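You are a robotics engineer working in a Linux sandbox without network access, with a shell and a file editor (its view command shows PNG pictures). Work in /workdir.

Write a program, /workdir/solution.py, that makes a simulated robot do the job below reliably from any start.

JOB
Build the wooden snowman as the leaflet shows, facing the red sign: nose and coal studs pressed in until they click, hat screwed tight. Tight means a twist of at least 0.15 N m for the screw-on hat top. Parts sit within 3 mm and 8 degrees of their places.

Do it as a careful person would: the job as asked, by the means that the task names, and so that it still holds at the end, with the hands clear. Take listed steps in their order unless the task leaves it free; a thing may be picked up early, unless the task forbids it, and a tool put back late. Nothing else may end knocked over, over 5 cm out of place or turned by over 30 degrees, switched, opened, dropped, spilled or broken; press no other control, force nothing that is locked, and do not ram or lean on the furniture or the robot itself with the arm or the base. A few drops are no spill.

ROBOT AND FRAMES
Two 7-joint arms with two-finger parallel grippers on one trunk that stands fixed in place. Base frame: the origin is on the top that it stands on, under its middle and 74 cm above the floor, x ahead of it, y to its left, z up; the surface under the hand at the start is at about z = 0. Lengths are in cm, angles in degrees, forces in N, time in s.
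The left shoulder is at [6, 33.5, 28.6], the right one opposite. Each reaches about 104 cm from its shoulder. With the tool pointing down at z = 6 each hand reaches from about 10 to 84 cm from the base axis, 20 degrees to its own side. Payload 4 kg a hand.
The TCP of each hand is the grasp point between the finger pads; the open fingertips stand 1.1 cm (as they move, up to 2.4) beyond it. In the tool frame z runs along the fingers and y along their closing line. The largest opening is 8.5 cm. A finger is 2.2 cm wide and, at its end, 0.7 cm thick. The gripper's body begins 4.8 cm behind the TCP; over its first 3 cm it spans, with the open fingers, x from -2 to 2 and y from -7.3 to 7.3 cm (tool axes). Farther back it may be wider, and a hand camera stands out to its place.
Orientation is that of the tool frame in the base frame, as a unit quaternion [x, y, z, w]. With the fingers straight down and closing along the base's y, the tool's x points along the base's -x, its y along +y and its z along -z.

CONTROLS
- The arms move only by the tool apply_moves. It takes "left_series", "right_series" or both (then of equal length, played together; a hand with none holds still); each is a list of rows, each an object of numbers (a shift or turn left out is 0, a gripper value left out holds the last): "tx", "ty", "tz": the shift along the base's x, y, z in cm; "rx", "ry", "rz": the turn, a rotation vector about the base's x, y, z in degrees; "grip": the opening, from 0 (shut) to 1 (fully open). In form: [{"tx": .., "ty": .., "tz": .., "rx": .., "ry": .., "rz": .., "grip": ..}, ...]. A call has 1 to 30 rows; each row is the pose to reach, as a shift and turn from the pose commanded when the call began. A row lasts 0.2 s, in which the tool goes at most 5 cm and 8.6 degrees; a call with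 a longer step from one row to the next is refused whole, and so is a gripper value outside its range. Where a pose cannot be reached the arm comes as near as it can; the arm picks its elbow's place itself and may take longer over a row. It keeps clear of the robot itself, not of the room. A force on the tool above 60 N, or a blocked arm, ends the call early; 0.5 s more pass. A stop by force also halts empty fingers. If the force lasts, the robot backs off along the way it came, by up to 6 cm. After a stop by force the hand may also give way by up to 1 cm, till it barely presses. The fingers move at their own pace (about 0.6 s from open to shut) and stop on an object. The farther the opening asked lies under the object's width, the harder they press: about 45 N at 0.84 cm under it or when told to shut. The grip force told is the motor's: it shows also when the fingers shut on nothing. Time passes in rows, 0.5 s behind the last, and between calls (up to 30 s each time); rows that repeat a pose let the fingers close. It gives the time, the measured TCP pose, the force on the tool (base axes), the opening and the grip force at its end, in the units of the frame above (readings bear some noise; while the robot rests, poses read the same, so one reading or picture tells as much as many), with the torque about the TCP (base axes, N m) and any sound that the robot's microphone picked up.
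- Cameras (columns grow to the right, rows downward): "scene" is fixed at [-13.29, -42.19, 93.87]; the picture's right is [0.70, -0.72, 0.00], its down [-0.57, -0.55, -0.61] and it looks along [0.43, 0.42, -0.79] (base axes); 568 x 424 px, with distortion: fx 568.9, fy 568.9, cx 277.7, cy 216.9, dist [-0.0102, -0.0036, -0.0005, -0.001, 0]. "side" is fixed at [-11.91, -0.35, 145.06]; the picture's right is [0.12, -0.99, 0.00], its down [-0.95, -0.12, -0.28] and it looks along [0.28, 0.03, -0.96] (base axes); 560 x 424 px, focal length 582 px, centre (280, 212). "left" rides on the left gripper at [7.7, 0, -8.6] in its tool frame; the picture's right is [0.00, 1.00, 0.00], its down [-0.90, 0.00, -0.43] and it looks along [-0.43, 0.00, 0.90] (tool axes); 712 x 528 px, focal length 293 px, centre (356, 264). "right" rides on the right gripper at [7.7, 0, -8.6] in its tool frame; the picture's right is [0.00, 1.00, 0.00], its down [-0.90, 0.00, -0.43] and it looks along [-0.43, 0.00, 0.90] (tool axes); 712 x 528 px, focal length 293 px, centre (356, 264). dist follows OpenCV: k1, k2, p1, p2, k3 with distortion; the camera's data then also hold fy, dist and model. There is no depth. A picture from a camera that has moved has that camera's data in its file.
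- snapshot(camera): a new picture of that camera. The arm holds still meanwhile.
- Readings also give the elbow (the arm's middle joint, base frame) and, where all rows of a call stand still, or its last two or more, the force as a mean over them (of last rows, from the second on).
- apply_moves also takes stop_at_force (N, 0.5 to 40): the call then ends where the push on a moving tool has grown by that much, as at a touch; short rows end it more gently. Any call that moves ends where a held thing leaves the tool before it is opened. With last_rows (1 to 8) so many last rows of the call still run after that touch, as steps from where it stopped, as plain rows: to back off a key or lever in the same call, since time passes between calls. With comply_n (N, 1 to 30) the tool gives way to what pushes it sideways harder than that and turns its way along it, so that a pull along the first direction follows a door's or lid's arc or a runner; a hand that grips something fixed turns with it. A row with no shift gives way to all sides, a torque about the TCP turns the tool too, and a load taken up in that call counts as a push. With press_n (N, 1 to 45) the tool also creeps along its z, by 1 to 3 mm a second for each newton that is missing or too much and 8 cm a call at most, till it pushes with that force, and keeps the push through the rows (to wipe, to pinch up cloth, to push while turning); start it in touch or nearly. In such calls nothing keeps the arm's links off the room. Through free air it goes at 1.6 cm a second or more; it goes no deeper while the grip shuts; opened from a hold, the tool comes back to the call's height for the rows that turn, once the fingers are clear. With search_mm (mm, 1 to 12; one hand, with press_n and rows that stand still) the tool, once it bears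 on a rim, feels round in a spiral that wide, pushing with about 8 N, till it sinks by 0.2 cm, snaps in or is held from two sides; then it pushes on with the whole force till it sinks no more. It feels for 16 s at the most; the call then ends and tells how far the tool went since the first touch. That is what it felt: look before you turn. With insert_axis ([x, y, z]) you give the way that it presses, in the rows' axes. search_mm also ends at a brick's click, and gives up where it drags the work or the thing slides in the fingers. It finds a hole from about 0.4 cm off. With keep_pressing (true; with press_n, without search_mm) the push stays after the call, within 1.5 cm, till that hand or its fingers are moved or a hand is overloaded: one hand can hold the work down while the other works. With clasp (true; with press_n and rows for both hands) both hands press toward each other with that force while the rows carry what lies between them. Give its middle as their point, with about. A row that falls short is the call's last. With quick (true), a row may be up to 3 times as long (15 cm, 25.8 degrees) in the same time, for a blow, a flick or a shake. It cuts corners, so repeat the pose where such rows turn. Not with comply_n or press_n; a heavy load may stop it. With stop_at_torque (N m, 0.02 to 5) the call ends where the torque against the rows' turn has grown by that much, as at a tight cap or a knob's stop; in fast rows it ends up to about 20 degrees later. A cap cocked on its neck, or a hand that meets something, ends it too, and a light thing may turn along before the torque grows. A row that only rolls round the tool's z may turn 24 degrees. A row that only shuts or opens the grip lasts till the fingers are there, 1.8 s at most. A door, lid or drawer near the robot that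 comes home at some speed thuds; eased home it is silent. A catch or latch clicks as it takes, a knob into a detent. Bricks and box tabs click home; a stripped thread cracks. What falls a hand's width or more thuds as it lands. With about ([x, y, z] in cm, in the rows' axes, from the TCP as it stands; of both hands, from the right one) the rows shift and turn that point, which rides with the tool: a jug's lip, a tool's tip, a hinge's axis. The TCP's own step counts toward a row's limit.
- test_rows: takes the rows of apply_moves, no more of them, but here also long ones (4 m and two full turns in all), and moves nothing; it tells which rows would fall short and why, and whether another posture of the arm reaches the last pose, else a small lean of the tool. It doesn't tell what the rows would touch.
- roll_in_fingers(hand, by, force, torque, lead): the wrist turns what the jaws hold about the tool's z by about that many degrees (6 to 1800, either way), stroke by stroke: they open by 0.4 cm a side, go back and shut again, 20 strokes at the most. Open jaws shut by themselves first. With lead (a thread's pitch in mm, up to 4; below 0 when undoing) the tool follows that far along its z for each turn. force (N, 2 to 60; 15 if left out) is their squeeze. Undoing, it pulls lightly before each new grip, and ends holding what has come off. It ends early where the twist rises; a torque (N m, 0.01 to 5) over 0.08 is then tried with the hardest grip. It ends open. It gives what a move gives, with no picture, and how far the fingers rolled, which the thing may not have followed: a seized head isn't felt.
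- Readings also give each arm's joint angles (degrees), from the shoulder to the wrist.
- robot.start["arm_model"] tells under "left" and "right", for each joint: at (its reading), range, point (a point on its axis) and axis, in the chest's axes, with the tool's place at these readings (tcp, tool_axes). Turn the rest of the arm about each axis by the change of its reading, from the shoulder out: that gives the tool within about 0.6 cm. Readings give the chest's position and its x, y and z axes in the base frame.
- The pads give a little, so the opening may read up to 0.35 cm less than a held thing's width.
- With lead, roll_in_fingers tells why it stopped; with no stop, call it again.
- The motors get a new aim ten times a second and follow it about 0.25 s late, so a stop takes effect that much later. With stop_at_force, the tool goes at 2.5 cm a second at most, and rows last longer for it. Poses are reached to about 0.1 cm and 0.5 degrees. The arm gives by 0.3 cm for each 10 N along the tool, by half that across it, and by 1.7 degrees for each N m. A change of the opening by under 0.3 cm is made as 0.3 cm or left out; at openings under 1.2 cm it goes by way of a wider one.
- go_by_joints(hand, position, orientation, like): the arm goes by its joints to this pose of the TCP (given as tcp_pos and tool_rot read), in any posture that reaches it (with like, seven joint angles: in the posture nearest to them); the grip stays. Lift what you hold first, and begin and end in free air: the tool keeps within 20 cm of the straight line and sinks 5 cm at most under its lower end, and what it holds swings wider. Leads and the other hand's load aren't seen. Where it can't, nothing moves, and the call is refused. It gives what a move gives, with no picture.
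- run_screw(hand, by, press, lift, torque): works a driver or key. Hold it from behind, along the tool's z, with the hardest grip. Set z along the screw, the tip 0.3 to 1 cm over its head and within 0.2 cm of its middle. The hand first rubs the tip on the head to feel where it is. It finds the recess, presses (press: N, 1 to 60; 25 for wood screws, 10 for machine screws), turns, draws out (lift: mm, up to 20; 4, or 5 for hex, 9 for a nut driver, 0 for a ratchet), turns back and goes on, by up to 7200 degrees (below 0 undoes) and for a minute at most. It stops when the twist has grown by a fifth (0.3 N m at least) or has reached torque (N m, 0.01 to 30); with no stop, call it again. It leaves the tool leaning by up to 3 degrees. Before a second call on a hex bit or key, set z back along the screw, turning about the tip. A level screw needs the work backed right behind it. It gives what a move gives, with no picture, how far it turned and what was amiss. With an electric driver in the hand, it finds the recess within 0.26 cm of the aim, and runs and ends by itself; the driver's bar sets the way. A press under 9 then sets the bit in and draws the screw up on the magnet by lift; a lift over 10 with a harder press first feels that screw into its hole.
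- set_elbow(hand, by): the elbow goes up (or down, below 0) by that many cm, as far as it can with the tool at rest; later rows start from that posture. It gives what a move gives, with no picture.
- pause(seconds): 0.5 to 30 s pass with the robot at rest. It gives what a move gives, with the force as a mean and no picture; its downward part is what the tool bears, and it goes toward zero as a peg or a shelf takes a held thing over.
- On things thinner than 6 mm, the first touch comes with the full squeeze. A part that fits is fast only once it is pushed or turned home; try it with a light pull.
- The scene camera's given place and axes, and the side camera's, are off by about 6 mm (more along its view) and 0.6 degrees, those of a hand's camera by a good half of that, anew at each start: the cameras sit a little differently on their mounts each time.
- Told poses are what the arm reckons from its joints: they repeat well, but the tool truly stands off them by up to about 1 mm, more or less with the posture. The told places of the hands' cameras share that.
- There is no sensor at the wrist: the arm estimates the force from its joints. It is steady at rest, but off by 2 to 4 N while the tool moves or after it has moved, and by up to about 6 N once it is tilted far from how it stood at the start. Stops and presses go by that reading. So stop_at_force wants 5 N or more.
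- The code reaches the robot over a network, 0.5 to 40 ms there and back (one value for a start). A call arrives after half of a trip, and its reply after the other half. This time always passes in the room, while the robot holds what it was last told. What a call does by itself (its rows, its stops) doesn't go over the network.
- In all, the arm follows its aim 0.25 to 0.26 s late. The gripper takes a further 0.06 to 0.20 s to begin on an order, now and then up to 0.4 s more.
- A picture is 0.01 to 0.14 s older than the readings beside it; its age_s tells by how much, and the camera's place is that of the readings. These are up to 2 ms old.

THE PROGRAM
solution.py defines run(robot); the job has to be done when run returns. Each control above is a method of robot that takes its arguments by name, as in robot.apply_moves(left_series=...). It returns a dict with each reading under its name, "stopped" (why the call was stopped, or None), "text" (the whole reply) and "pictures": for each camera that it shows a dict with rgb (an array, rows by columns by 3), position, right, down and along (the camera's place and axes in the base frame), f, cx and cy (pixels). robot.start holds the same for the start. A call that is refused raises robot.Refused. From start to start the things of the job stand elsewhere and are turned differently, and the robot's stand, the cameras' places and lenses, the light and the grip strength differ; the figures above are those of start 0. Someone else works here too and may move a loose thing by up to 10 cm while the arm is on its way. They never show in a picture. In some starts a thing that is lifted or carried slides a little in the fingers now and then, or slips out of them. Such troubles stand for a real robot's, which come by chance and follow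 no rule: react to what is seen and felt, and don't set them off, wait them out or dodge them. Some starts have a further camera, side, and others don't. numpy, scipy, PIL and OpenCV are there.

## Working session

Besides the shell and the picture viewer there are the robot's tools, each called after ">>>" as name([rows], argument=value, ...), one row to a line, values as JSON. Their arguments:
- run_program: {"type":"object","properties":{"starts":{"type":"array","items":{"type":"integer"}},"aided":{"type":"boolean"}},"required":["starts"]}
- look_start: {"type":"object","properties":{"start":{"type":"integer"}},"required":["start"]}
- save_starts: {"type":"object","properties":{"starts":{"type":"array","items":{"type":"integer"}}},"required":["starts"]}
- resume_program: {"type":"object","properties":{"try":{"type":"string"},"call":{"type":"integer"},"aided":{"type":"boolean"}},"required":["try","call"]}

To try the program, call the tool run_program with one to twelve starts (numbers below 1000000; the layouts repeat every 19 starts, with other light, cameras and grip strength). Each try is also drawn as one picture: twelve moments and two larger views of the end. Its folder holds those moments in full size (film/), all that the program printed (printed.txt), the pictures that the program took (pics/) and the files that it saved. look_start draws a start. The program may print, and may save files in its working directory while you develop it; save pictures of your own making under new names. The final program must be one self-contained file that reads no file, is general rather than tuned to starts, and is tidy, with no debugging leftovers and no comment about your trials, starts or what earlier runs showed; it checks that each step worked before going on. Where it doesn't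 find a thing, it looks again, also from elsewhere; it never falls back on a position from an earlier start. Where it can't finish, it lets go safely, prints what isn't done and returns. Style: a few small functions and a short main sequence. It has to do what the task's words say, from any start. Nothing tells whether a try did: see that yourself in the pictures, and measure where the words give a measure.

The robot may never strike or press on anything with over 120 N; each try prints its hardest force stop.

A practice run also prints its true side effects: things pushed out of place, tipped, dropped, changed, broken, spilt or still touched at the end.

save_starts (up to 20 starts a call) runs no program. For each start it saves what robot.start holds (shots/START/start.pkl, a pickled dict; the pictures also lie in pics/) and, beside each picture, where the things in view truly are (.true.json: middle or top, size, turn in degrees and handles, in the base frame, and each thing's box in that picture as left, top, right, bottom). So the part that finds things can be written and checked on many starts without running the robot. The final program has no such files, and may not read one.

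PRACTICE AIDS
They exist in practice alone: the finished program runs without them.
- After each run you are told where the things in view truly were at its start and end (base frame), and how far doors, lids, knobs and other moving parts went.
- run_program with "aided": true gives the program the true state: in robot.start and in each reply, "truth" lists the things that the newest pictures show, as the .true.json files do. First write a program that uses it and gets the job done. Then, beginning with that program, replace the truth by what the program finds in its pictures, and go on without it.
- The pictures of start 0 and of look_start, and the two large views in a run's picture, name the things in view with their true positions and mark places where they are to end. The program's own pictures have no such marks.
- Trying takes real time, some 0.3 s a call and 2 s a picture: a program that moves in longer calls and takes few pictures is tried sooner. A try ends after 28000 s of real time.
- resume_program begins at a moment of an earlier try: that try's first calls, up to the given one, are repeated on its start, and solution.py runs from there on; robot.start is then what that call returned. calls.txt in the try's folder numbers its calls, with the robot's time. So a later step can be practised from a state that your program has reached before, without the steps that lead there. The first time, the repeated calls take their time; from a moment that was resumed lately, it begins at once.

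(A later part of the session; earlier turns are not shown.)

```bash
cd /workdir; cat src/c_kit.py src/b_robot.py src/e_cell.py
```

```text
# ---------------------------------------------------------------- the kit

DISC, ROD, PLATE = 7.08, 18.6, 1.8
PITCH, TIGHT = 1.4, 0.22
BALLS = dict(big=(2.87, 5.4), middle=(2.48, 4.5), head=(2.08, 3.7))


def ball_profile(radius, height):
    z = radius * np.sin(np.linspace(-1, 1, 17) * np.arcsin(height / 2 / radius))
    return np.c_[z + height / 2, np.sqrt(radius ** 2 - z ** 2)].ravel()


def socket(ball, yaw=0, up=0):
    """A place on a ball's skin, its z pointing out."""
    radius, height = BALLS[ball]
    return shift(0, 0, height / 2) @ turn(Z, yaw) @ turn(Y, 90 - up) @ shift(0, 0, radius)


# The convex pieces of each part: a colour, then height and radius in turn.
PROFILES = dict(
    stand=[('wood', 0, DISC, 1.6, DISC, PLATE, 6.9), ('steel', PLATE, .4, ROD - .15, .38, ROD, .25)],
    scarf=[('red', 0, 1.52, .2, 1.82, .45, 1.89, .7, 1.82, .9, 1.52)],
    brim=[('black', 0, 2.25, .4, 2.25), ('red', .4, 1.26, 1.1, 1.28)],
    hat=[('black', 0, 1.28, 2.4, 1.41)],
    stud=[('wood', 0, .3, 1, .3), ('black', 1, .7, 1.8, .7, 2, .5)],
    nose=[('wood', 0, .3, 1.1, .3), ('orange', 1.1, .62, 1.9, .62, 3.6, .1)],
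    tree=[('brown', 0, .3, 2, .3), ('fir', 2, 1.58, 3.4, .8), ('fir', 3.4, 1.15, 4.9, .5), ('fir', 4.9, .8, 7.1, .02)],
    twig=[('brown', 0, .3, 3.9, .3), ('white', 3.9, .58, 4.4, .58), ('fir', 4.4, .55, 4.7, .7, 5.2, .76, 5.7, .7, 6.1, .2)],
    broom=[('wood', 0, .3, 5.3, .3), ('straw', 5.3, .35, 7, .72, 8.8, .87)],
    **{name: [('white', *ball_profile(*size))] for name, size in BALLS.items()})

# Where a part can be gripped, and at what tilts of the tool from its axis, the better ones first.
Hold = namedtuple('Hold', 'height width depth tilts ledge', defaults=[0])
STEEP = (0, -20, 20, -35, 35, -50, 50, -65, 65)
FLAT = (-80, 80, -100, 100, -120, 120, -140, 140)
HOLDS = dict(
    stand=[Hold(16.5, .8, 1, STEEP[:5])],
    big=[Hold(2.7, 5.7, 1.3, (42, -57, 50, -65, 35, 60, 0) + FLAT)],
    middle=[Hold(2.25, 4.9, 1.3, (42, -57, 50, -65, 35, -48, 60, 0) + FLAT)],
    head=[Hold(1.85, 4.1, 1.2, STEEP + FLAT)],
    scarf=[Hold(.45, 3.75, .35, STEEP + FLAT + (180,))],
    brim=[Hold(.85, 2.55, .35, STEEP, ledge=.37), Hold(.2, 4.5, .5, STEEP + FLAT)],
    hat=[Hold(1.6, 2.8, 1, (0,)), Hold(1.2, 2.8, .8, STEEP[1:] + FLAT)],
    stud=[Hold(2.3, 1.4, .6, (-90, 90)), Hold(1.5, 1.4, .5, (-60, 60, -35, 35, -120, 120, -140, 140))],
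    nose=[Hold(2.35, 1.25, .5, (-104, 104)), Hold(1.5, 1.25, .5, (-80, 80, -130, 130, -60, 60))],
    tree=[Hold(2.6, 3.1, .95, STEEP + FLAT[:4])],
    twig=[Hold(5.2, 1.4, .7, STEEP + FLAT[:4]), Hold(.7, .5, .45, FLAT + STEEP[5:])],
    broom=[Hold(7.8, 1.65, .9, STEEP + FLAT[:4]), Hold(.9, .5, .45, FLAT + STEEP[5:])])

# How far from upright the parts rest on the table, the better way first.
RESTS = dict(stand=(0,), big=(0, 90), middle=(0, 90), head=(0, 90), scarf=(0,), brim=(0, 50), hat=(0, 90),
             stud=(90,), nose=(104,), tree=(0, 108), twig=(85,), broom=(86,))
# How far from upright they may come to lie when they have fallen.
FALLS = dict(scarf=(0, 60), brim=(0, 50, 140, 180), hat=(0, 90), stud=(90, 115, 180), nose=(104, 75, 0), tree=(0, 55, 108),
             twig=(0, 85), broom=(0, 86))

# The leaflet's steps in their order: what each part goes on, where, and how far it slides to get there.
Seat = namedtuple('Seat', 'base pose depth')
SEATS = {name: Seat('stand', shift(0, 0, z), ROD - z)
         for name, z in dict(big=PLATE, middle=7.2, scarf=11.7, head=12.6, brim=16.3, hat=17.4).items()}
ON_ROD, ON_BOARD = tuple(SEATS), ('twig', 'broom')
SEATS.update(
    stud1=Seat('big', socket('big') @ shift(.04, 0, -1.03), 1.03),
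    stud2=Seat('middle', socket('middle') @ shift(.04, 0, -1.03), 1.03),
    nose=Seat('head', socket('head') @ shift(.04, 0, -1.03), 1.03),
    broom=Seat('stand', shift(1.5, 5, .4), 1.4),
    tree=Seat('stand', shift(-.6, -5, .6), 1.2),
    twig1=Seat('middle', socket('middle', 90, 35) @ shift(0, 0, -1.4), 1.4),
    twig2=Seat('middle', socket('middle', -90, 35) @ shift(0, 0, -1.4), 1.4))
PUSH_FITS = ('stud1', 'stud2', 'nose')
FASTENED, PARTS = ('hat', *PUSH_FITS), ('stand', *SEATS)


def kind(name):
    return name.rstrip('12')


def length(name):
    return PROFILES[kind(name)][-1][-2]


def ring(radius, z, count):
    around = np.linspace(0, 2 * np.pi, count, endpoint=False)
    return np.c_[radius * np.cos(around), radius * np.sin(around), np.full(count, z)]


def filling(profile):
    """Spheres that about fill a turned piece."""
    heights, radii = np.reshape(profile, (-1, 2)).T
    size = min(radii.max(), np.ptp(heights) / 2, .9)
    spheres = []
    for z in np.linspace(heights[0] + size, heights[-1] - size, int(np.ptp(heights) / size - .5)):
        radius = np.interp(z, heights, radii)
        spheres.append([0, 0, z, min(radius, 1.1 * size)])
        for r in np.arange(radius - size, .1, -1.4 * size):
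            spheres += [[*point, 1.1 * size] for point in ring(r, z, int(5 * r / size) + 4)]
    return np.array(spheres)


def slab(pose, length, width, radius):
    reach = length / 2 - radius, width / 2 - radius
    rows = np.linspace(-reach[1], reach[1], int(width / radius / 1.5) + 1)
    return placed(pose, np.vstack([chain([-reach[0], y, 0], [reach[0], y, 0], 1.1 * radius, 1.5 * radius) for y in rows]))


LEAFLET = turn(X, 63) @ shift(0, 14.85, 0)
BODIES = {name: np.vstack([filling(piece[1:]) for piece in pieces]) for name, pieces in PROFILES.items()}
BODIES.update({name: np.array([[0, 0, height / 2, radius]]) for name, (radius, height) in BALLS.items()})
BODIES.update(board=slab(shift(0, 0, .9), 21.2, 10.6, .9),
              leaflet=np.vstack([slab(LEAFLET @ shift(0, 0, -1.2), 43.5, 31, 1.5), chain([-16, 13, 5], [16, 13, 5], 6)]))


def lowest(name, pose):
    """The height of a part's lowest point."""
    heights, radii = np.concatenate([piece[1:] for piece in PROFILES.get(kind(name), [(0, 0, 0)])]).reshape(-1, 2).T
    return pose[..., 2, 3] + (heights * pose[..., 2, 2:3] - radii * norm(pose[..., :2, 2:3], axis=-2)).min(-1)


def grounded(name, pose, level=0):
    """A part's pose, raised or lowered so that it rests at that level."""
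    return shift(np.multiply.outer(level - lowest(name, pose), Z)) @ pose

# ---------------------------------------------------------------- the robot's build

SIDE = dict(left=1, right=-1)
UPPER_ARM, FOREARM, HAND = 42.1, 31.4, 31.0
JOINT_LIMITS = np.array([125, 100, 175, 145, 175, 117, 175])
JOINT_EFFORT = np.array([1.5, 1.5, 1, 1, 1.2, 1.5, 0.5])
OPEN, PAD = 8.5, 1.1
CAMERA = np.array([7.685, 0, -8.607])
TRUNK = np.vstack(
    [[[0, 0, 1.5, 5.6], [0, 0, 6, 4.8]], chain([-0.5, 0, 10], [-18, 0, 83], 2.3)]
    + [chain([-11, y, 9.4], [6.3, y, 9.4], 1.2) for y in (-1.6, 0, 1.6)]
    + [chain([6, y, 0], [6, y, 28.6], 5.1, 3) for y in (-33, 33)])
HAND_BODY = np.array([[0, 0, -1, 3.7], [0, 3.5, -6, 4], [0, -3.5, -6, 4], [6, 0, -12, 5]], float)


def shoulder(hand):
    return np.array([6, 33 * SIDE[hand], 28.6])


def fingertip(width):
    """How far the fingertips stand beyond the TCP at this opening."""
    return np.sqrt(5.715 ** 2 - (width / 2 - 0.49) ** 2) - 3.25


def hand_boxes(width):
    """Rounded boxes (middle, half size, radius) in the tool frame, the four of the fingertips first."""
    tip, half = fingertip(width), width / 2
    out = max(6.2, half + 3.1)
    link = (half + 3.1 + out) / 4
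    finger = [(0, half + .38, tip - 1.9, PAD, .38, 1.9, 0), (0, half + 1.05, tip - 2.2, 1, .35, 1.6, 0),
              (0, half + 1.7, tip - 4.35, 1.7, 1.4, .95, 0),
              (0, link + half / 2 + .15, tip - 5.9, 2, link - half / 2 - .15, .9, 0)]
    body = [(0, 0, -7.2, 2, out, 2.4, 0), (0, 0, -18, 0, 0, 7, 3.9), (8.1, 0, -9.6, .6, .4, .6, 1.1),
            (5.4, 0, -11, 1.5, 0, .4, .5), (5.8, 0, -14.6, 1.2, 3.5, .5, 1.2),
            (-4.2, 0, -9.85, 1.1, 1.6, 1.85, 0), (0, 0, -HAND, 0, 0, 0, 6)]
    return np.array([(x, side * y, *rest) for x, y, *rest in finger for side in (1, -1)] + body, float)


def hand_gaps(tools, width, spheres):
    """For each tool pose and box: the room to the spheres, and the height over the table."""
    boxes, axes, place = hand_boxes(width), tools[:, :3, :3], tools[:, :3, 3]
    height = axes[:, 2] @ boxes[:, :3].T + place[:, 2:] - abs(axes[:, 2]) @ boxes[:, 3:6].T - boxes[:, 6]
    local = (spheres[:, :3] - place[:, None]) @ axes
    near = (abs(local - [2, 0, -17]) - spheres[:, 3:] < [11.5, 10.5, 23]).all(-1)
    tool, sphere = np.nonzero(near)
    outside = np.maximum(abs(local[near][:, None] - boxes[:, :3]) - boxes[:, 3:6], 0)
    room = np.full(height.shape, 3.0)
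    np.minimum.at(room, tool, norm(outside, axis=-1) - spheres[sphere, 3:] - boxes[:, 6])
    return room, height


def link_gap(a, b, spheres):
    """The room between each line from a to b and the spheres."""
    line, offset = (b - a)[..., None, :], spheres[:, :3] - a[..., None, :]
    along = np.clip((offset * line).sum(-1) / (line * line).sum(-1), 0, 1)
    return (norm(offset - along[..., None] * line, axis=-1) - spheres[:, 3]).min(-1)


def arm_gap(hand, tools, elbow, wrist, spheres):
    """The room that the upper arm and the forearm have, also from the hand."""
    top = np.broadcast_to(shoulder(hand), elbow.shape)
    spheres = spheres[(spheres[:, 2] + spheres[:, 3] > 9) & (norm(spheres[:, :2] - shoulder(hand)[:2], axis=1) > 1)]
    spheres = spheres[np.unique(spheres[:, :3] // 2, axis=0, return_index=True)[1]]
    gaps = [link_gap(top, elbow, spheres) - 6.5, link_gap(elbow, wrist, spheres) - 6, elbow[..., 2] - 12]
    for x, z, radius in ((0, -3, 6), (5, -12, 6)):
        offset = tools[..., :3, :] @ [x, 0, z, 1] - top
        along = np.clip((offset * (elbow - top)).sum(-1, keepdims=True) / UPPER_ARM ** 2, 0, 1)
        gaps.append(norm(offset - along * (elbow - top), axis=-1) - radius - 5)
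    return np.min(gaps, axis=0)


def euler_zyz(axes, flip):
    sign = np.where(flip, -1.0, 1.0)
    return np.degrees(np.stack([np.arctan2(sign * axes[..., 1, 2], sign * axes[..., 0, 2]),
                                sign * np.arccos(np.clip(axes[..., 2, 2], -1, 1)),
                                np.arctan2(sign * axes[..., 2, 1], -sign * axes[..., 2, 0])], -1))


def joint_signs(hand):
    return np.array([-1, 0, 1, 0, 1, 0, 1]) * SIDE[hand] + [0, 1, 0, 1, 0, 1, 0]


def posture(hand, tools, swivel, flip):
    """Joint angles, elbow and wrist for tool poses, the elbow swung that far from its highest place."""
    axes = tools[..., :3, :3]
    wrist = tools[..., :3, 3] - HAND * axes[..., 2]
    reach = norm(wrist - shoulder(hand), axis=-1, keepdims=True)
    out = (wrist - shoulder(hand)) / reach
    cosine = np.clip((UPPER_ARM ** 2 + reach ** 2 - FOREARM ** 2) / (2 * UPPER_ARM * reach), -1, .9999)
    up, swivel = unit(Z - out[..., 2:] * out), np.radians(swivel)
    upper = cosine * out + np.sqrt(1 - cosine ** 2) * (np.cos(swivel) * up + np.sin(swivel) * np.cross(out, up))
    elbow = shoulder(hand) + UPPER_ARM * upper
    fore = unit(wrist - elbow)
    hinge = unit(np.cross(upper, fore))
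    first = np.stack([np.cross(hinge, upper), hinge, upper], -1)
    second = np.stack([np.cross(hinge, fore), hinge, fore], -2)
    bend = np.degrees(np.arccos(np.clip((upper * fore).sum(-1, keepdims=True), -1, 1)))
    joints = [euler_zyz(first, first[..., 2, 0] > 0), bend, euler_zyz(second @ axes * [-1, -1, 1], flip)]
    return np.concatenate(joints, -1) * joint_signs(hand), elbow, wrist


def forward(hand, joints):
    """Tool pose, elbow and wrist at these joint angles."""
    q = np.moveaxis(joints * joint_signs(hand), -1, 0)
    elbow = shift(shoulder(hand)) @ turn(Z, q[0]) @ turn(Y, q[1]) @ turn(Z, q[2]) @ shift(0, 0, UPPER_ARM)
    wrist = elbow @ turn(Y, q[3]) @ shift(0, 0, FOREARM)
    tool = wrist @ turn(Z, q[4]) @ turn(Y, q[5]) @ turn(Z, q[6] + 180) @ shift(0, 0, HAND)
    return tool, elbow[..., :3, 3], wrist[..., :3, 3]


def joint_margin(joints):
    """About how many degrees a posture is from a joint's end or a stretched elbow."""
    return np.minimum(((JOINT_LIMITS - abs(joints)) * [2, 1, 9, 2.5, 1, 1.5, 1]).min(-1), joints[..., 3] - 22)


def best_postures(hand, paths, spheres, near):
    """For each path of tool poses: its best posture's merit (below 0: none) and first joint angles."""
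    merit, start = np.full(len(paths), -1.0), np.zeros((len(paths), 7))
    for swivel in (0, -15, 15, -30, 30, -45, 45, -60, 60):
        room = None
        for flip in (False, True):
            joints, elbow, wrist = posture(hand, paths, swivel, flip)
            margin = np.minimum(joint_margin(joints), 2 * (abs(joints[..., 5]) - 8)).min(1)
            margin = np.minimum(margin, 90 - abs(np.diff(joints[..., 4:], axis=1)).max((1, 2)))
            effort = 0.1 * abs(swivel) + 0.02 * abs(joints[:, 0] - near) @ JOINT_EFFORT
            if not ((margin > 5) & (1 - effort / 50 > merit)).any():
                continue
            room = arm_gap(hand, paths, elbow, wrist, spheres).min(1) if room is None else room
            margin = np.minimum(margin, 6 * room)
            value = np.where(margin > 5, np.maximum(np.minimum(margin, 25) / 25 - effort / 50, 0.01), -1)
            better = value > merit
            merit[better], start[better] = value[better], joints[better, 0]
    return merit, start


def nearest_posture(hand, tool, near):
    """The joint angles for a tool pose that are most like the given ones; None if it is out of reach."""
    swivels = np.arange(-100, 101, 5.0)[:, None]
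    tools = np.broadcast_to(tool, (len(swivels), 4, 4))
    joints = np.vstack([posture(hand, tools, swivels, flip)[0] for flip in (False, True)])
    twin = joints * [1, -1, 1, 1, 1, 1, 1] - np.sign(joints) * [180, 0, 180, 0, 0, 0, 0]
    joints = np.vstack([joints, twin])
    joints = joints[joint_margin(joints) > -5]
    return joints[np.argmin((joints - near) ** 2 @ JOINT_EFFORT)] if len(joints) else None


# ---------------------------------------------------------------- what is where

UNSEEN = np.vstack([slab(shift(30, 0, 7), 60, 120, 12), chain([66, -40, 14], [66, 60, 14], 14, 8)])


class Thing:
    """Something on the table (base None), in a hand or on another part."""

    def __init__(self, name, base, local):
        self.name, self.base, self.local = name, base, local

    @property
    def pose(self):
        return self.local if self.base is None else self.base.pose @ self.local

    def body(self):
        return placed(self.pose, BODIES[kind(self.name)])

    def offset(self):
        """Its pose against that which the leaflet asks for."""
        return inv(SEATS[self.name].pose) @ self.local

    def rides_on(self, other):
        return self.base is other or isinstance(self.base, Thing) and self.base.rides_on(other)


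class Cell:
    """The arms, the things that have been found, and how far the job has got."""

    def __init__(self, robot):
        self.robot = robot
        self.arms = [Arm(self, hand) for hand in SIDE]
        self.things, self.ghosts, self.clutter, self.site = {}, {}, UNSEEN, None
        self.fastened, self.inspected, self.setbacks = set(), False, Counter()
        self.chance, self.daring = np.random.default_rng(0), 0

    def other(self, arm):
        return self.arms[arm is self.arms[0]]

    def load(self, arm):
        return next((thing for thing in self.things.values() if thing.base is arm), None)

    def is_busy(self, arm):
        return arm.way_out is not None or self.load(arm) is not None

    def is_seated(self, name):
        return name in self.things and isinstance(self.things[name].base, Thing)

    def seat(self, name):
        return self.things[SEATS[name].base].pose @ SEATS[name].pose

    def obstacles(self, arm, skip=(), planning=False):
        """Spheres that an arm has to keep clear of. Plans count on the other arm being parked unless it is busy."""
        other = self.other(arm)
        postures = [other.joints, *other.course] if self.is_busy(other) or not planning else [parking(other)[1]]
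        spheres = [thing.body() for name, thing in self.things.items() if name not in skip and not thing.rides_on(arm)]
        for tool, elbow, wrist in zip(*forward(other.hand, np.array(postures))):
            spheres += [chain(shoulder(other.hand), elbow, 6.5, 4), chain(elbow, wrist, 6, 4),
                        chain(wrist, apply(tool, [0, 0, -12]), 6, 4), placed(tool, HAND_BODY)]
        return np.vstack([TRUNK, self.clutter, *self.ghosts.values(), *spheres])
```

```bash
cd /workdir; grep -n '!!' runs/033_start43[0-9]/log.txt runs/033_start42[13]/log.txt | cut -c1-170; echo; grep -n -A28 '>> insert big' runs/033_start431/log.txt | cut -c1-220 | head -70
```

```text
runs/033_start430/log.txt:580:!! take the fingers missed the hat
runs/033_start431/log.txt:213:!! insert the big did not go in
runs/033_start431/log.txt:258:!! insert the big did not go in
runs/033_start431/log.txt:302:!! insert the big did not go in
runs/033_start431/log.txt:391:!! insert the part slipped out of the fingers
runs/033_start433/log.txt:56:!! search the stand is not in sight
runs/033_start434/log.txt:76:!! take the part slipped out of the fingers
runs/033_start434/log.txt:422:!! insert the part slipped out of the fingers
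runs/033_start435/log.txt:117:!! put_down the part slipped out of the fingers
runs/033_start435/log.txt:280:!! insert the big has shifted in the fingers
runs/033_start435/log.txt:1089:!! set_aside the stud could not be gripped as it lay
runs/033_start435/log.txt:1290:!! take the fingers missed the nose
runs/033_start435/log.txt:1320:!! take the fingers missed the nose
runs/033_start435/log.txt:1444:!! set_aside the nose could not be gripped as it lay
runs/033_start435/log.txt:1547:!! set_aside the nose could not be gripped as it lay
runs/033_start435/log.txt:1648:!! set_aside the nose could not be gripped as it lay
runs/033_start435/log.txt:1661:!! survey not where it should be: tree
runs/033_start435/log.txt:1775:!! set_aside the nose could not be gripped as it lay
runs/033_start435/log.txt:1912:!! set_aside the nose could not be gripped as it lay
runs/033_start435/log.txt:2016:!! set_aside the nose could not be gripped as it lay
runs/033_start436/log.txt:881:!! insert the stud did not go in
runs/033_start437/log.txt:479:!! take the fingers missed the head
runs/033_start438/log.txt:990:!! set_aside the nose could not be gripped as it lay
runs/033_start438/log.txt:1112:!! set_aside the nose could not be gripped as it lay
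runs/033_start423/log.txt:87:!! put_down not where it should be: tree
runs/033_start423/log.txt:528:!! insert the part slipped out of the fingers
runs/033_start423/log.txt:1323:!! insert the part slipped out of the fingers
runs/033_start423/log.txt:1382:!! put_down the part slipped out of the fingers

170:>> insert big
171-   way to the place of the big left 0.88 z [-0.25 -0.63 -0.74] x [ 0.28  0.68 -0.67]
172-[101] 230s go_by l [36.19 38.23  9.5 ] F [-1.  -0.9  0.2] w 5.71 [-23  46   0  97 -14  77 -12] dq 0   
173-[102] 231s go_by l [28.26 36.6  13.1 ] F [ 0.2 -0.6 -0.1] w 5.71 [-24  34   6 114 -16  72  -9] dq 0   
174-[103] 232s go_by l [20.38 32.91 15.57] F [-0.9 -0.4 -0.9] w 5.71 [-24  23  12 131 -19  67  -6] dq 0   
175-[104] 234s go_by l [27.47 27.22 19.6 ] F [ 0.1 -0.3  1.1] w 5.69 [-16  18   6 124 -28  72 -24] dq 0   
176-[105] 236s go_by l [31.58 18.91 25.73] F [ 0.  -0.2  0.1] w 5.69 [ -8  14   2 117 -36  77 -41] dq 1   
177-[106] 237s go_by l [31.05 17.45 24.  ] F [-1.  -0.8  0.5] w 5.69 [ -6  15   1 120 -38  73 -40] dq 0   
178-   way to look there right 0.82 z [-0.48  0.84 -0.26] x [-0.13  0.22  0.97]
179-[107] 240s go_by r [ 29.76 -54.61  32.13] F [ 1.1 -0.2  0.5] w 8.52 [-60  11  -2  96 -16  87  31] dq 1   
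180-[108] 243s go_by r [ 42.26 -37.64  28.31] F [1.  0.5 0.3] w 8.52 [-36  23  -1  97 -33  87  70] dq 0   
181-[109] 245s go_by r [ 45.25 -16.71  25.29] F [1.6 0.6 1.5] w 8.52 [-12  36  -1  97 -50  86 110] dq 1   
182-[110] 248s go_by r [38.86  3.11 21.57] F [2.  0.  2.2] w 8.52 [ 10  49  -3  98 -66  85 148] dq 2   
183-[111] look 15 right stand
184-     see stand * 1 0.93 0.00 259 0.82
185-     err stand[-0.11  0.24  0.04]0 big*[-0.   -0.07  0.07]-0
186-[112] look 16 left
187-     err big*[-0.06  0.03 -0.01]0
188-[113] 250s apply l [31.13 17.15 23.26] F [-0.7 -0.5  0.3] w 5.69 [ -7  17   1 121 -40  73 -37]    
189-[114] look 17 right stand
190-     see stand * 1 0.94 0.00 259 0.83
191-     err stand[-0.09  0.22  0.04]0 big*[-0.02  0.06 -0.06]0
192-[115] look 18 left
193-     err big*[-0.02  0.07 -0.08]0
194-[116] 252s apply l [31.12 17.15 22.48] F [-0.2 -0.8  1.2] w 5.69 [ -7  18   1 122 -40  72 -36]    
195-[117] look 19 right stand
196-     see stand * 1 0.93 0.00 256 0.81
197-     err stand[-0.08  0.22  0.04]0 big*[-0.04  0.06 -0.06]1
198-[118] look 20 left
--
215:>> insert big
216-   way to the place of the big left 0.99 z [-0.26 -0.63 -0.73] x [ 0.28  0.67 -0.68]
217-[131] 273s go_by r [ 45.08 -16.76  25.25] F [2.  1.3 0.7] w 8.52 [-12  36   0  98 -50  86 110] dq 0   
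218-[132] 276s go_by r [ 42.1  -37.51  28.24] F [ 1.8  1.7 -0.4] w 8.52 [-36  23   0  97 -33  87  71] dq 0   
219-[133] 278s go_by r [ 29.56 -54.52  32.13] F [ 0.5 -0.1  1.1] w 8.52 [-57  10   2  97 -17  87  32] dq 2   
220-[134] 281s go_by r [ 10.01 -62.03  38.02] F [ 2.  -0.2 -0.2] w 8.52 [-84  -3  -2  96   0  87  -7] dq 2   
221-[135] 282s go_by l [31.01 17.39 23.99] F [-0.3 -1.2 -0.7] w 5.69 [ -7  16   1 120 -39  74 -38] dq 1   
222-[136] 282s go_by l [30.92 17.26 24.02] F [ 0.1 -0.6 -1.2] w 5.69 [ -6  15   1 120 -38  73 -39] dq 0   
223-   way to look there right 0.83 z [-0.48  0.84 -0.26] x [-0.13  0.22  0.97]
224-[137] 286s go_by r [ 29.76 -54.41  32.03] F [ 1.4 -0.1  1.9] w 8.52 [-58  10   0  96 -17  87  31] dq 0   
225-[138] 288s go_by r [ 42.24 -37.45  28.21] F [0.9 0.3 0.7] w 8.52 [-36  23  -1  97 -33  86  70] dq 0   
226-[139] 291s go_by r [ 45.16 -16.73  25.22] F [1.7 0.4 1.4] w 8.52 [-12  36  -1  97 -50  87 109] dq 0   
227-[140] 294s go_by r [38.83  3.1  21.52] F [1.9 0.3 2. ] w 8.52 [ 10  49  -3  98 -66  85 148] dq 2   
228-[141] look 22 right stand
229-     see stand * 1 0.92 0.00 261 0.93
230-     err stand[-0.06  0.1   0.04]0 big*[-0.03  0.06  0.01]0
231-[142] look 23 left
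232-     err big*[-0.03  0.04 -0.  ]0
233-[143] 296s apply l [30.51 17.03 23.23] F [ 0.6 -1.5  0. ] w 5.69 [ -7  17   1 122 -40  72 -36]    
234-[144] look 24 right stand
235-     see stand * 1 0.92 0.00 261 0.87
236-     err stand[-0.08  0.11  0.04]0 big*[-0.06  0.1   0.03]1
237-[145] look 25 left
238-     err big*[-0.04  0.12 -0.02]1
239-[146] 298s apply l [30.4  16.97 22.5 ] F [-0.6 -0.6  1.1] w 5.69 [ -7  18   1 122 -40  72 -36]    
240-[147] look 26 right stand
241-     see stand * 1 0.93 0.00 258 0.86
242-     err stand[-0.09  0.12  0.04]0 big*[-0.05  0.06 -0.05]0
243-[148] look 27 left
--
260:>> insert big
261-   way to the place of the big left 1.06 z [-0.27 -0.65 -0.71] x [ 0.27  0.66 -0.7 ]
262-[161] 317s go_by r [ 45.06 -16.77  25.17] F [ 1.2 -0.1  1.1] w 8.52 [-12  36  -1  98 -50  86 110] dq 0   
263-[162] 320s go_by r [ 42.12 -37.57  28.24] F [1.  1.3 0.9] w 8.52 [-35  23   0  97 -33  87  71] dq 0   
264-[163] 322s go_by r [ 29.55 -54.57  32.14] F [ 1.4  0.7 -0.3] w 8.52 [-57  10   2  97 -17  87  32] dq 2   
265-[164] 325s go_by r [  9.96 -61.99  38.03] F [1.1 0.9 0.8] w 8.52 [-74  -3   8  96   0  87  -8] dq 8   
266-[165] 326s go_by l [30.57 17.25 23.97] F [-0.3 -1.3 -0.1] w 5.69 [ -7  16   1 121 -40  74 -37] dq 1   
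267-[166] 327s go_by l [30.21 17.19 23.96] F [-0.6 -0.4 -0.3] w 5.69 [ -7  16   1 122 -40  74 -37] dq 1   
268-   way to look there right 0.81 z [-0.35  0.61 -0.71] x [ 0.35 -0.61 -0.71]
269-[167] 329s go_by r [ 30.61 -55.9   35.83] F [0.5 0.5 0.7] w 8.52 [-58   4  -4  94 -12  84 -24] dq 3   
```

```bash
cd /workdir; cat src/f_3eyes.py; cat dev/rp.py
```

```text
# ---------------------------------------------------------------- keeping track of things

THINGS = ('stand', 'board', 'leaflet', *BALLS, 'brim', 'scarf', 'hat', 'tree', 'broom', 'twig1', 'twig2', 'nose',
          'stud1', 'stud2')
PICTURES_NEEDED = dict(stand=2, board=6, leaflet=6)
ROUGHNESS = dict(leaflet=.4, board=.05, broom=.08, twig=.06, scarf=.05, tree=.05, brim=.04)


def point_motion(pose, points):
    """How points that ride on a pose move with its six small shifts and turns."""
    axes = pose[:3, :3].T
    swing = np.radians(np.cross(axes, points[:, None] - pose[:3, 3]))
    return np.concatenate([np.broadcast_to(axes, swing.shape), swing], 1)


def nudged(pose, change):
    return pose @ pose_of(change[:3], Rotation.from_rotvec(change[3:], degrees=True).as_matrix())


class Filter:
    """A Kalman filter over the poses of all things, the cameras' mounts and the arms' errors, fed by outlines."""

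    def __init__(self, cell):
        self.cell, self.matches = cell, {name: [] for name in THINGS}
        self.lenses = {arm: Lens(arm) for arm in cell.arms}
        keys = [*cell.arms, *SIDE, *THINGS]
        self.slots = {key: slice(6 * i, 6 * i + 6) for i, key in enumerate(keys)}
        self.doubt = np.zeros((6 * len(keys), 6 * len(keys)))
        for lens in self.lenses.values():
            self.loosen(lens, lens.pose, (.3, .3, .45, .35, .35, .35))

    def slot(self, node):
        return self.slots[getattr(node, 'name', node)]

    def roll_doubt(self, thing):
        return np.sqrt(abs(np.diag(self.doubt)[self.slot(thing)][5]))

    def reset(self, node):
        self.doubt[self.slot(node)] = self.doubt[:, self.slot(node)] = 0

    def loosen(self, node, frame, spread):
        """Admits that a pose may be off by so many cm and degrees along and about a frame's axes."""
        own = inv(node.pose) @ frame
        spread = np.c_[point_motion(own, np.zeros((1, 3)))[0], np.r_[np.zeros((3, 3)), own[:3, :3].T]].T * spread
        self.doubt[self.slot(node), self.slot(node)] += spread @ spread.T

    def shifts(self, picture, thing, points, out, is_round):
        """How far each point moves outward in the picture with each of the unknowns; a round outline shows no roll."""
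        camera, rows = picture.camera, np.zeros((len(points), len(self.doubt)))
        local = apply(inv(camera), points)
        across = np.c_[out, -(out * local[:, :2]).sum(1) / local[:, 2]] * picture.focus / local[:, 2:] @ camera[:3, :3].T
        links = [(picture.lens, camera, -1), (picture.arm, picture.tool @ picture.error, -1)]
        axis = thing.pose[:3, 2]
        spin = is_round * (point_motion(thing.pose, points)[:, 5] * across).sum(1)
        while thing is not None:
            links.append((thing, thing.pose, 1))
            thing = thing.base
        for node, pose, sign in links:
            motion = np.einsum('nkj,nj->nk', point_motion(pose, points), across)
            rows[:, self.slot(node)] += sign * (motion - np.outer(spin, np.r_[0, 0, 0, axis @ pose[:3, :3]]))
        return rows

    def measure(self, picture, index, change, share):
        """What one patch's edges tell, as normal equations; the patch as a whole may be a little off or swollen."""
        _, thing, piece, _ = picture.patches[index]
        points, pixels, out = picture.rim(index)
        if len(points) < 4:
            return 0
        rows = self.shifts(picture, thing, points, out, piece.facing is None and kind(thing.name) in PROFILES)
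        unsure = (np.sqrt(abs((rows @ self.doubt * rows).sum(1))) + 1) * share
        rough = 0.25 + ROUGHNESS.get(kind(thing.name), 0.02) * picture.focus / norm(points[0] - picture.eye)
        gaps, plain = picture.edges(piece.colour, pixels, out, np.clip(2.5 * unsure + rough, 2, 16))
        trust = plain * (plain > 0.2) / (1 + (gaps / (0.4 + 0.6 * rough + unsure)) ** 2) ** 2
        self.matches[thing.name].extend((plain > 0.2) & (abs(gaps) < 1 + rough))
        full = np.c_[rows, gaps + rows @ change, 0.7 * rough * out, np.full(len(out), rough)] * np.sqrt(trust)[:, None] / 0.6
        full = full.T @ full
        return full[:-3, :-3] - full[:-3, -3:] @ np.linalg.solve(full[-3:, -3:] + np.eye(3), full[-3:, :-3])

    def refine(self, picture, names):
        """Fits the outlines of these things to a picture's edges, and notes which points found their edge."""
        for arm, lens in self.lenses.items():
            if abs(picture.joints[arm] - lens.joints).max() > 12:
                self.reset(arm)
                arm.local, lens.joints = SAME, picture.joints[arm]
                self.loosen(arm, arm.pose, (.07, .07, .07, .1, .1, .1))
        size = len(self.doubt)
        change, picture.error = np.zeros(size), picture.arm.local
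        picture.draw(self.cell)
        for share in (1, .7, .4, .2, .1):
            self.matches.update({name: [] for name in names})
            full = np.zeros((size + 1, size + 1))
            for index, patch in enumerate(picture.patches):
                if patch.thing and patch.thing.name in names:
                    full += self.measure(picture, index, change, share)
            doubt = np.linalg.solve(np.eye(size) + self.doubt @ full[:-1, :-1], self.doubt)
            step, change = doubt @ full[:-1, -1] - change, doubt @ full[:-1, -1]
            for node in (*self.cell.arms, *self.lenses.values(), *self.cell.things.values()):
                node.local = nudged(node.local, step[self.slot(node)])
            picture.error = picture.arm.local
            picture.draw(self.cell)
        self.doubt = (doubt + doubt.T) / 2

    def fit(self, name):
        """The share of a thing's outline that found its edge in the last picture; 1 if little of it showed."""
        return np.mean(self.matches[name]) if len(self.matches[name]) > 15 else 1


class Lens(Thing):
    """A hand's camera, with the table's colour as it sees it and the posture that the arm's error was found in."""

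    def __init__(self, arm):
        super().__init__(arm.hand, arm, MOUNT)
        self.table, self.joints = np.array([130, 165, 140]), np.full(7, np.inf)


class Eyes(Filter):
    """Finds the things, follows them from picture to picture, and notices when one is gone."""

    def __init__(self, cell):
        super().__init__(cell)
        self.pictures, self.lost, self.riders = [], {}, {}
        self.kit = {name: Thing(name, None, SAME) for name in THINGS}

    def put(self, name, base, local, roll_known=True):
        thing = self.cell.things[name] = self.kit[name]
        thing.base, thing.local = base, local
        self.lost.pop(name, None)
        self.cell.ghosts.pop(name, None)
        self.reset(thing)
        self.unsettle(thing)
        self.loosen(thing, thing.pose, (0, 0, 0, 0, 0, 40 * (name in BALLS and not roll_known)))
        self.cell.things.update({rider: self.kit[rider] for rider in self.riders.pop(name, ())})

    def swap(self, name):
        """Lets a part and its twin change names if both lie loose, and tells whether they did."""
        twins = [thing for thing in self.cell.things.values() if kind(thing.name) == kind(name) and thing.base is None]
        for thing, local in zip(twins, [twin.local for twin in reversed(twins)]):
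            self.put(thing.name, None, local, self.roll_doubt(thing) < 15)
        return len(twins) > 1

    def family(self, name):
        return [name] + [other for other, thing in self.cell.things.items() if thing.rides_on(self.kit[name])]

    def forget(self, name):
        """Notes a thing as lost; the arms still avoid its place. What is on it comes back with it."""
        if name in self.cell.things:
            self.lost[name], self.riders[name] = self.kit[name].pose[:3, 3], self.family(name)[1:]
            self.cell.fastened.discard(name)
            bodies = [self.cell.things.pop(each).body() for each in self.family(name)]
            if not isinstance(self.kit[name].base, Arm):
                self.cell.ghosts[name] = np.vstack(bodies)

    def unsettle(self, thing):
        """Admits that a thing may have moved a little, in the ways that are open to it."""
        pose = thing.pose
        self.loosen(thing, pose, (0, 0, 0, 0, 0, 3 * (thing.name in BALLS or thing.name not in SEATS)))
        if isinstance(thing.base, Arm):
            self.loosen(thing, thing.base.pose @ shift(1.5 * Z), (.2, .02, .2, .5, 2, .5))
        elif thing.base is None:
            lying = abs(pose[2, 2]) < 0.995
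            slack = 0.3 if thing.name in SEATS else 0.7
            self.loosen(thing, shift(pose[:3, 3]), (slack, slack, .15 * lying, 0, 0, 5 * lying))
            self.loosen(thing, pose, (0, 0, 0, 3 * lying, 3 * lying, 0))
        elif thing.name in ON_ROD:
            self.loosen(thing, pose, (.02, .02, .3 * (thing.name == 'hat'), 0, 0, 0))
        elif thing.name not in self.cell.fastened:
            self.loosen(thing, pose @ shift(0.7 * Z), (.02, .02, .2, 2, 2, 0))

    def stir(self, *names):
        """Admits that a touch may have moved the stand and these things."""
        for name, thing in self.cell.things.items():
            if name in ('stand', *names):
                self.unsettle(thing)

    def is_amiss(self, picture, thing, expected):
        """Whether a thing isn't where it is thought to be; one that is expected there has to fit well."""
        (shows, own, bare), fit = picture.colouring(thing), self.fit(thing.name)
        if expected or self.fit(thing.name) < .5 or shows and bare > .5: log('     see', thing.name, '*' * expected, '%d %.2f %.2f' % (shows, own, bare), len(self.matches[thing.name]), '%.2f' % np.mean(self.matches[thing.name] or [0]))  # DEBUG
        pinned = thing.name in ON_ROD[:-1] and self.cell.is_seated(ON_ROD[ON_ROD.index(thing.name) + 1])
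        if pinned or isinstance(thing.base, Arm):
            return not pinned and shows and own < 0.15 and bare > 0.3 and fit < 0.3
        sign_shows, red, _ = picture.colouring(thing, ['red'] * (thing.name == 'stand'))
        unlike = own < (0.25 if fit > 0.8 else 0.35) or fit < 0.3 or sign_shows and red < 0.15
        return shows and (bare > 0.7 or expected and (unlike or bare > 0.48))

    def look(self, arm, *expected):
        """Takes a picture and fits all things to it. What is amiss is sought anew, and raises Trouble."""
        picture = Picture(self.cell, arm, self.lenses[arm])
        self.pictures = self.pictures[-7:] + [picture]
        expected += ('stand',) * any(map(self.cell.is_seated, expected))
        self.refine(picture, ('board', *PARTS))
        unfit = [name for name, thing in self.cell.things.items() if name in PARTS and self.fit(name) < 0.45
                 and (name in expected or norm(thing.pose[:3, 3] - picture.eye) < 35)]
        if unfit:
            log('     refit', *['%s %.2f' % (n, self.fit(n)) for n in unfit])  # DEBUG
            for name in 2 * unfit:
                self.unsettle(self.kit[name])
            self.refine(picture, {each for name in unfit for each in self.family(name)})
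        amiss = [name for name, thing in self.cell.things.items() if self.is_amiss(picture, thing, name in expected)]
        for name in amiss:
            self.forget(name)
            if isinstance(self.kit[name].base, Arm):
                picture.draw(self.cell)
                self.put(name, self.kit[name].base, gripped([picture], self.kit[name]), roll_known=False)
        if amiss:
            self.find(1)
            raise Trouble(f'not where it should be: {", ".join(amiss)}')
        hat = self.kit['hat']
        if 'hat' in expected and hat.base is None and is_reversed(picture, hat):
            self.put('hat', None, hat.pose @ shift(length('hat') * Z) @ turn(Y, 180))

    def is_missing(self, name):
        return name not in self.cell.things and not any(name in riders for riders in self.riders.values())

    def find(self, count, enough=CONVINCING):
        """Seeks what is missing in the last so many pictures, the large things first. Mere hints are noted."""
        pictures = self.pictures[-count:]
        for name in [name for name in THINGS if count >= PICTURES_NEEDED.get(name, 1)]:
            missing = list(filter(self.is_missing, BALLS if name in BALLS else [name]))
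            for picture in pictures if missing else ():
                picture.draw(self.cell)
            finds = {rival: locate(self.cell, pictures, rival, self.kit[rival].base is not None) for rival in missing}
            name = max(finds, key=lambda rival: finds[rival].merit, default=None)
            merit, pose, base = finds[name] if name else Find(0, None)
            if merit > enough:
                self.put(name, base, inv(base.pose) @ pose if base else pose, roll_known=False)
                for picture in sorted(pictures, key=lambda picture: norm(picture.eye - pose[:3, 3])):
                    self.refine(picture, self.family(name))
            elif merit > 0.4 * enough and count > 2:
                self.lost[name] = pose[:3, 3]

    def orient(self, ball, count):
        """Finds how a ball is turned from the last so many pictures, and tells whether that is sure."""
        pose, sure = orientation(self.pictures[-count:], ball)
        if ball.base is None:
            pose = grounded(ball.name, pose, ground(self.cell, pose[None, :3, 3])[0])
        self.put(ball.name, ball.base, inv(ball.base.pose) @ pose if ball.base else pose, roll_known=sure)
        self.refine(self.pictures[-1], [ball.name])
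        return sure
"""Replay of logged looks with the current source."""
import sys, glob, pickle, time, os, numpy as np
sys.path.insert(0, '/workdir/dev')
from PIL import Image
import vis
src = ''.join(open(f).read() + '\n' for f in sorted(glob.glob('/workdir/src/[a-z]_*.py'))) + open('/workdir/dev/log.py').read().split('_look = Eyes.look')[0]
SRC = f'/tmp/rp_src{os.getpid()}.py'; open(SRC, 'w').write(src); exec(compile(src, SRC, 'exec'))
log = print
def rundir(r): return r if '/' in r else glob.glob('/workdir/runs/' + r.replace(':', '_start'))[0]
def load(run, k):
    d = pickle.load(open(rundir(run) + '/look_%03d.pkl' % k, 'rb'))
    f = sorted((x for x in glob.glob(rundir(run) + '/pics/*.png') if not os.path.basename(x).startswith('000')), key=lambda x: int(os.path.basename(x).split('_')[0]))[k - 1:]
    p = d['reply']['pictures'][d['hand']]; assert d['hand'] in f[0]
    d['file'] = f[0]; p['rgb'] = np.array(Image.open(f[0]).convert('RGB')); return d
class Tape:
    class Refused(Exception): pass
    def __init__(s, d): s.start = s.r = d['reply']; s.n = 0
    def snapshot(s, camera): return s.r
def cell_at(run, k):
    d = load(run, k); cell = Cell(Tape(d)); restore(cell, d['before']); return cell, d, cell.arms[d['hand'] == 'right']
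def feed(cell, d):
    cell.robot.r = d['reply']
    for a in cell.arms: a.note(d['reply'])
    return cell.arms[d['hand'] == 'right']
def overlay(cell, pic, zoom=2, box=None, dots=True):
    im = cv2.resize((pic.image * pic.lens.table).clip(0, 255).astype(np.uint8), None, fx=zoom, fy=zoom, interpolation=cv2.INTER_CUBIC)
    pic.draw(cell)
    for k, p in enumerate(pic.patches[1:], 1):
        if p.thing is None or not dots: continue
        for q in pic.rim(k)[1]: cv2.circle(im, tuple((((q + .5) * zoom - .5) * 16).round().astype(int).tolist()), 12, (255, 0, 255), -1, cv2.LINE_AA, 4)
    return im[box[1] * zoom:box[3] * zoom, box[0] * zoom:box[2] * zoom] if box else im
def around(pic, point, half):
    u, v = np.clip(pic.project(np.array(point))[0], half, [712 - half, 528 - half]).astype(int); return u - half, v - half, u + half, v + half
def tiles(ims, cols):
    ims = list(ims) + [ims[0] * 0] * (-len(ims) % cols)
    return np.vstack([np.hstack(ims[i:i + cols]) for i in range(0, len(ims), cols)])
if __name__ == '__main__':
    # rp.py run out thing half zoom cols looks...
    run, out, name, half, zoom, cols = sys.argv[1:7]; ims = []
    for k in map(int, sys.argv[7:]):
        cell, d, arm = cell_at(run, k); at = apply(cell.things[name].pose, MIDDLE.get(kind(name), 0) * Z) if name in cell.things else cell.seat(name)[:3, 3]
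        pic = Picture(cell, arm, cell.eyes.lenses[arm]); cell.eyes.refine(pic, ("board", *PARTS))
        im = overlay(cell, pic, int(zoom), around(pic, at, int(half)) if int(half) else None).copy(); cv2.putText(im, str(k), (4, 18), 0, .6, (255, 255, 0), 2); ims.append(im)
    vis.save(out, tiles(ims, int(cols)))
```

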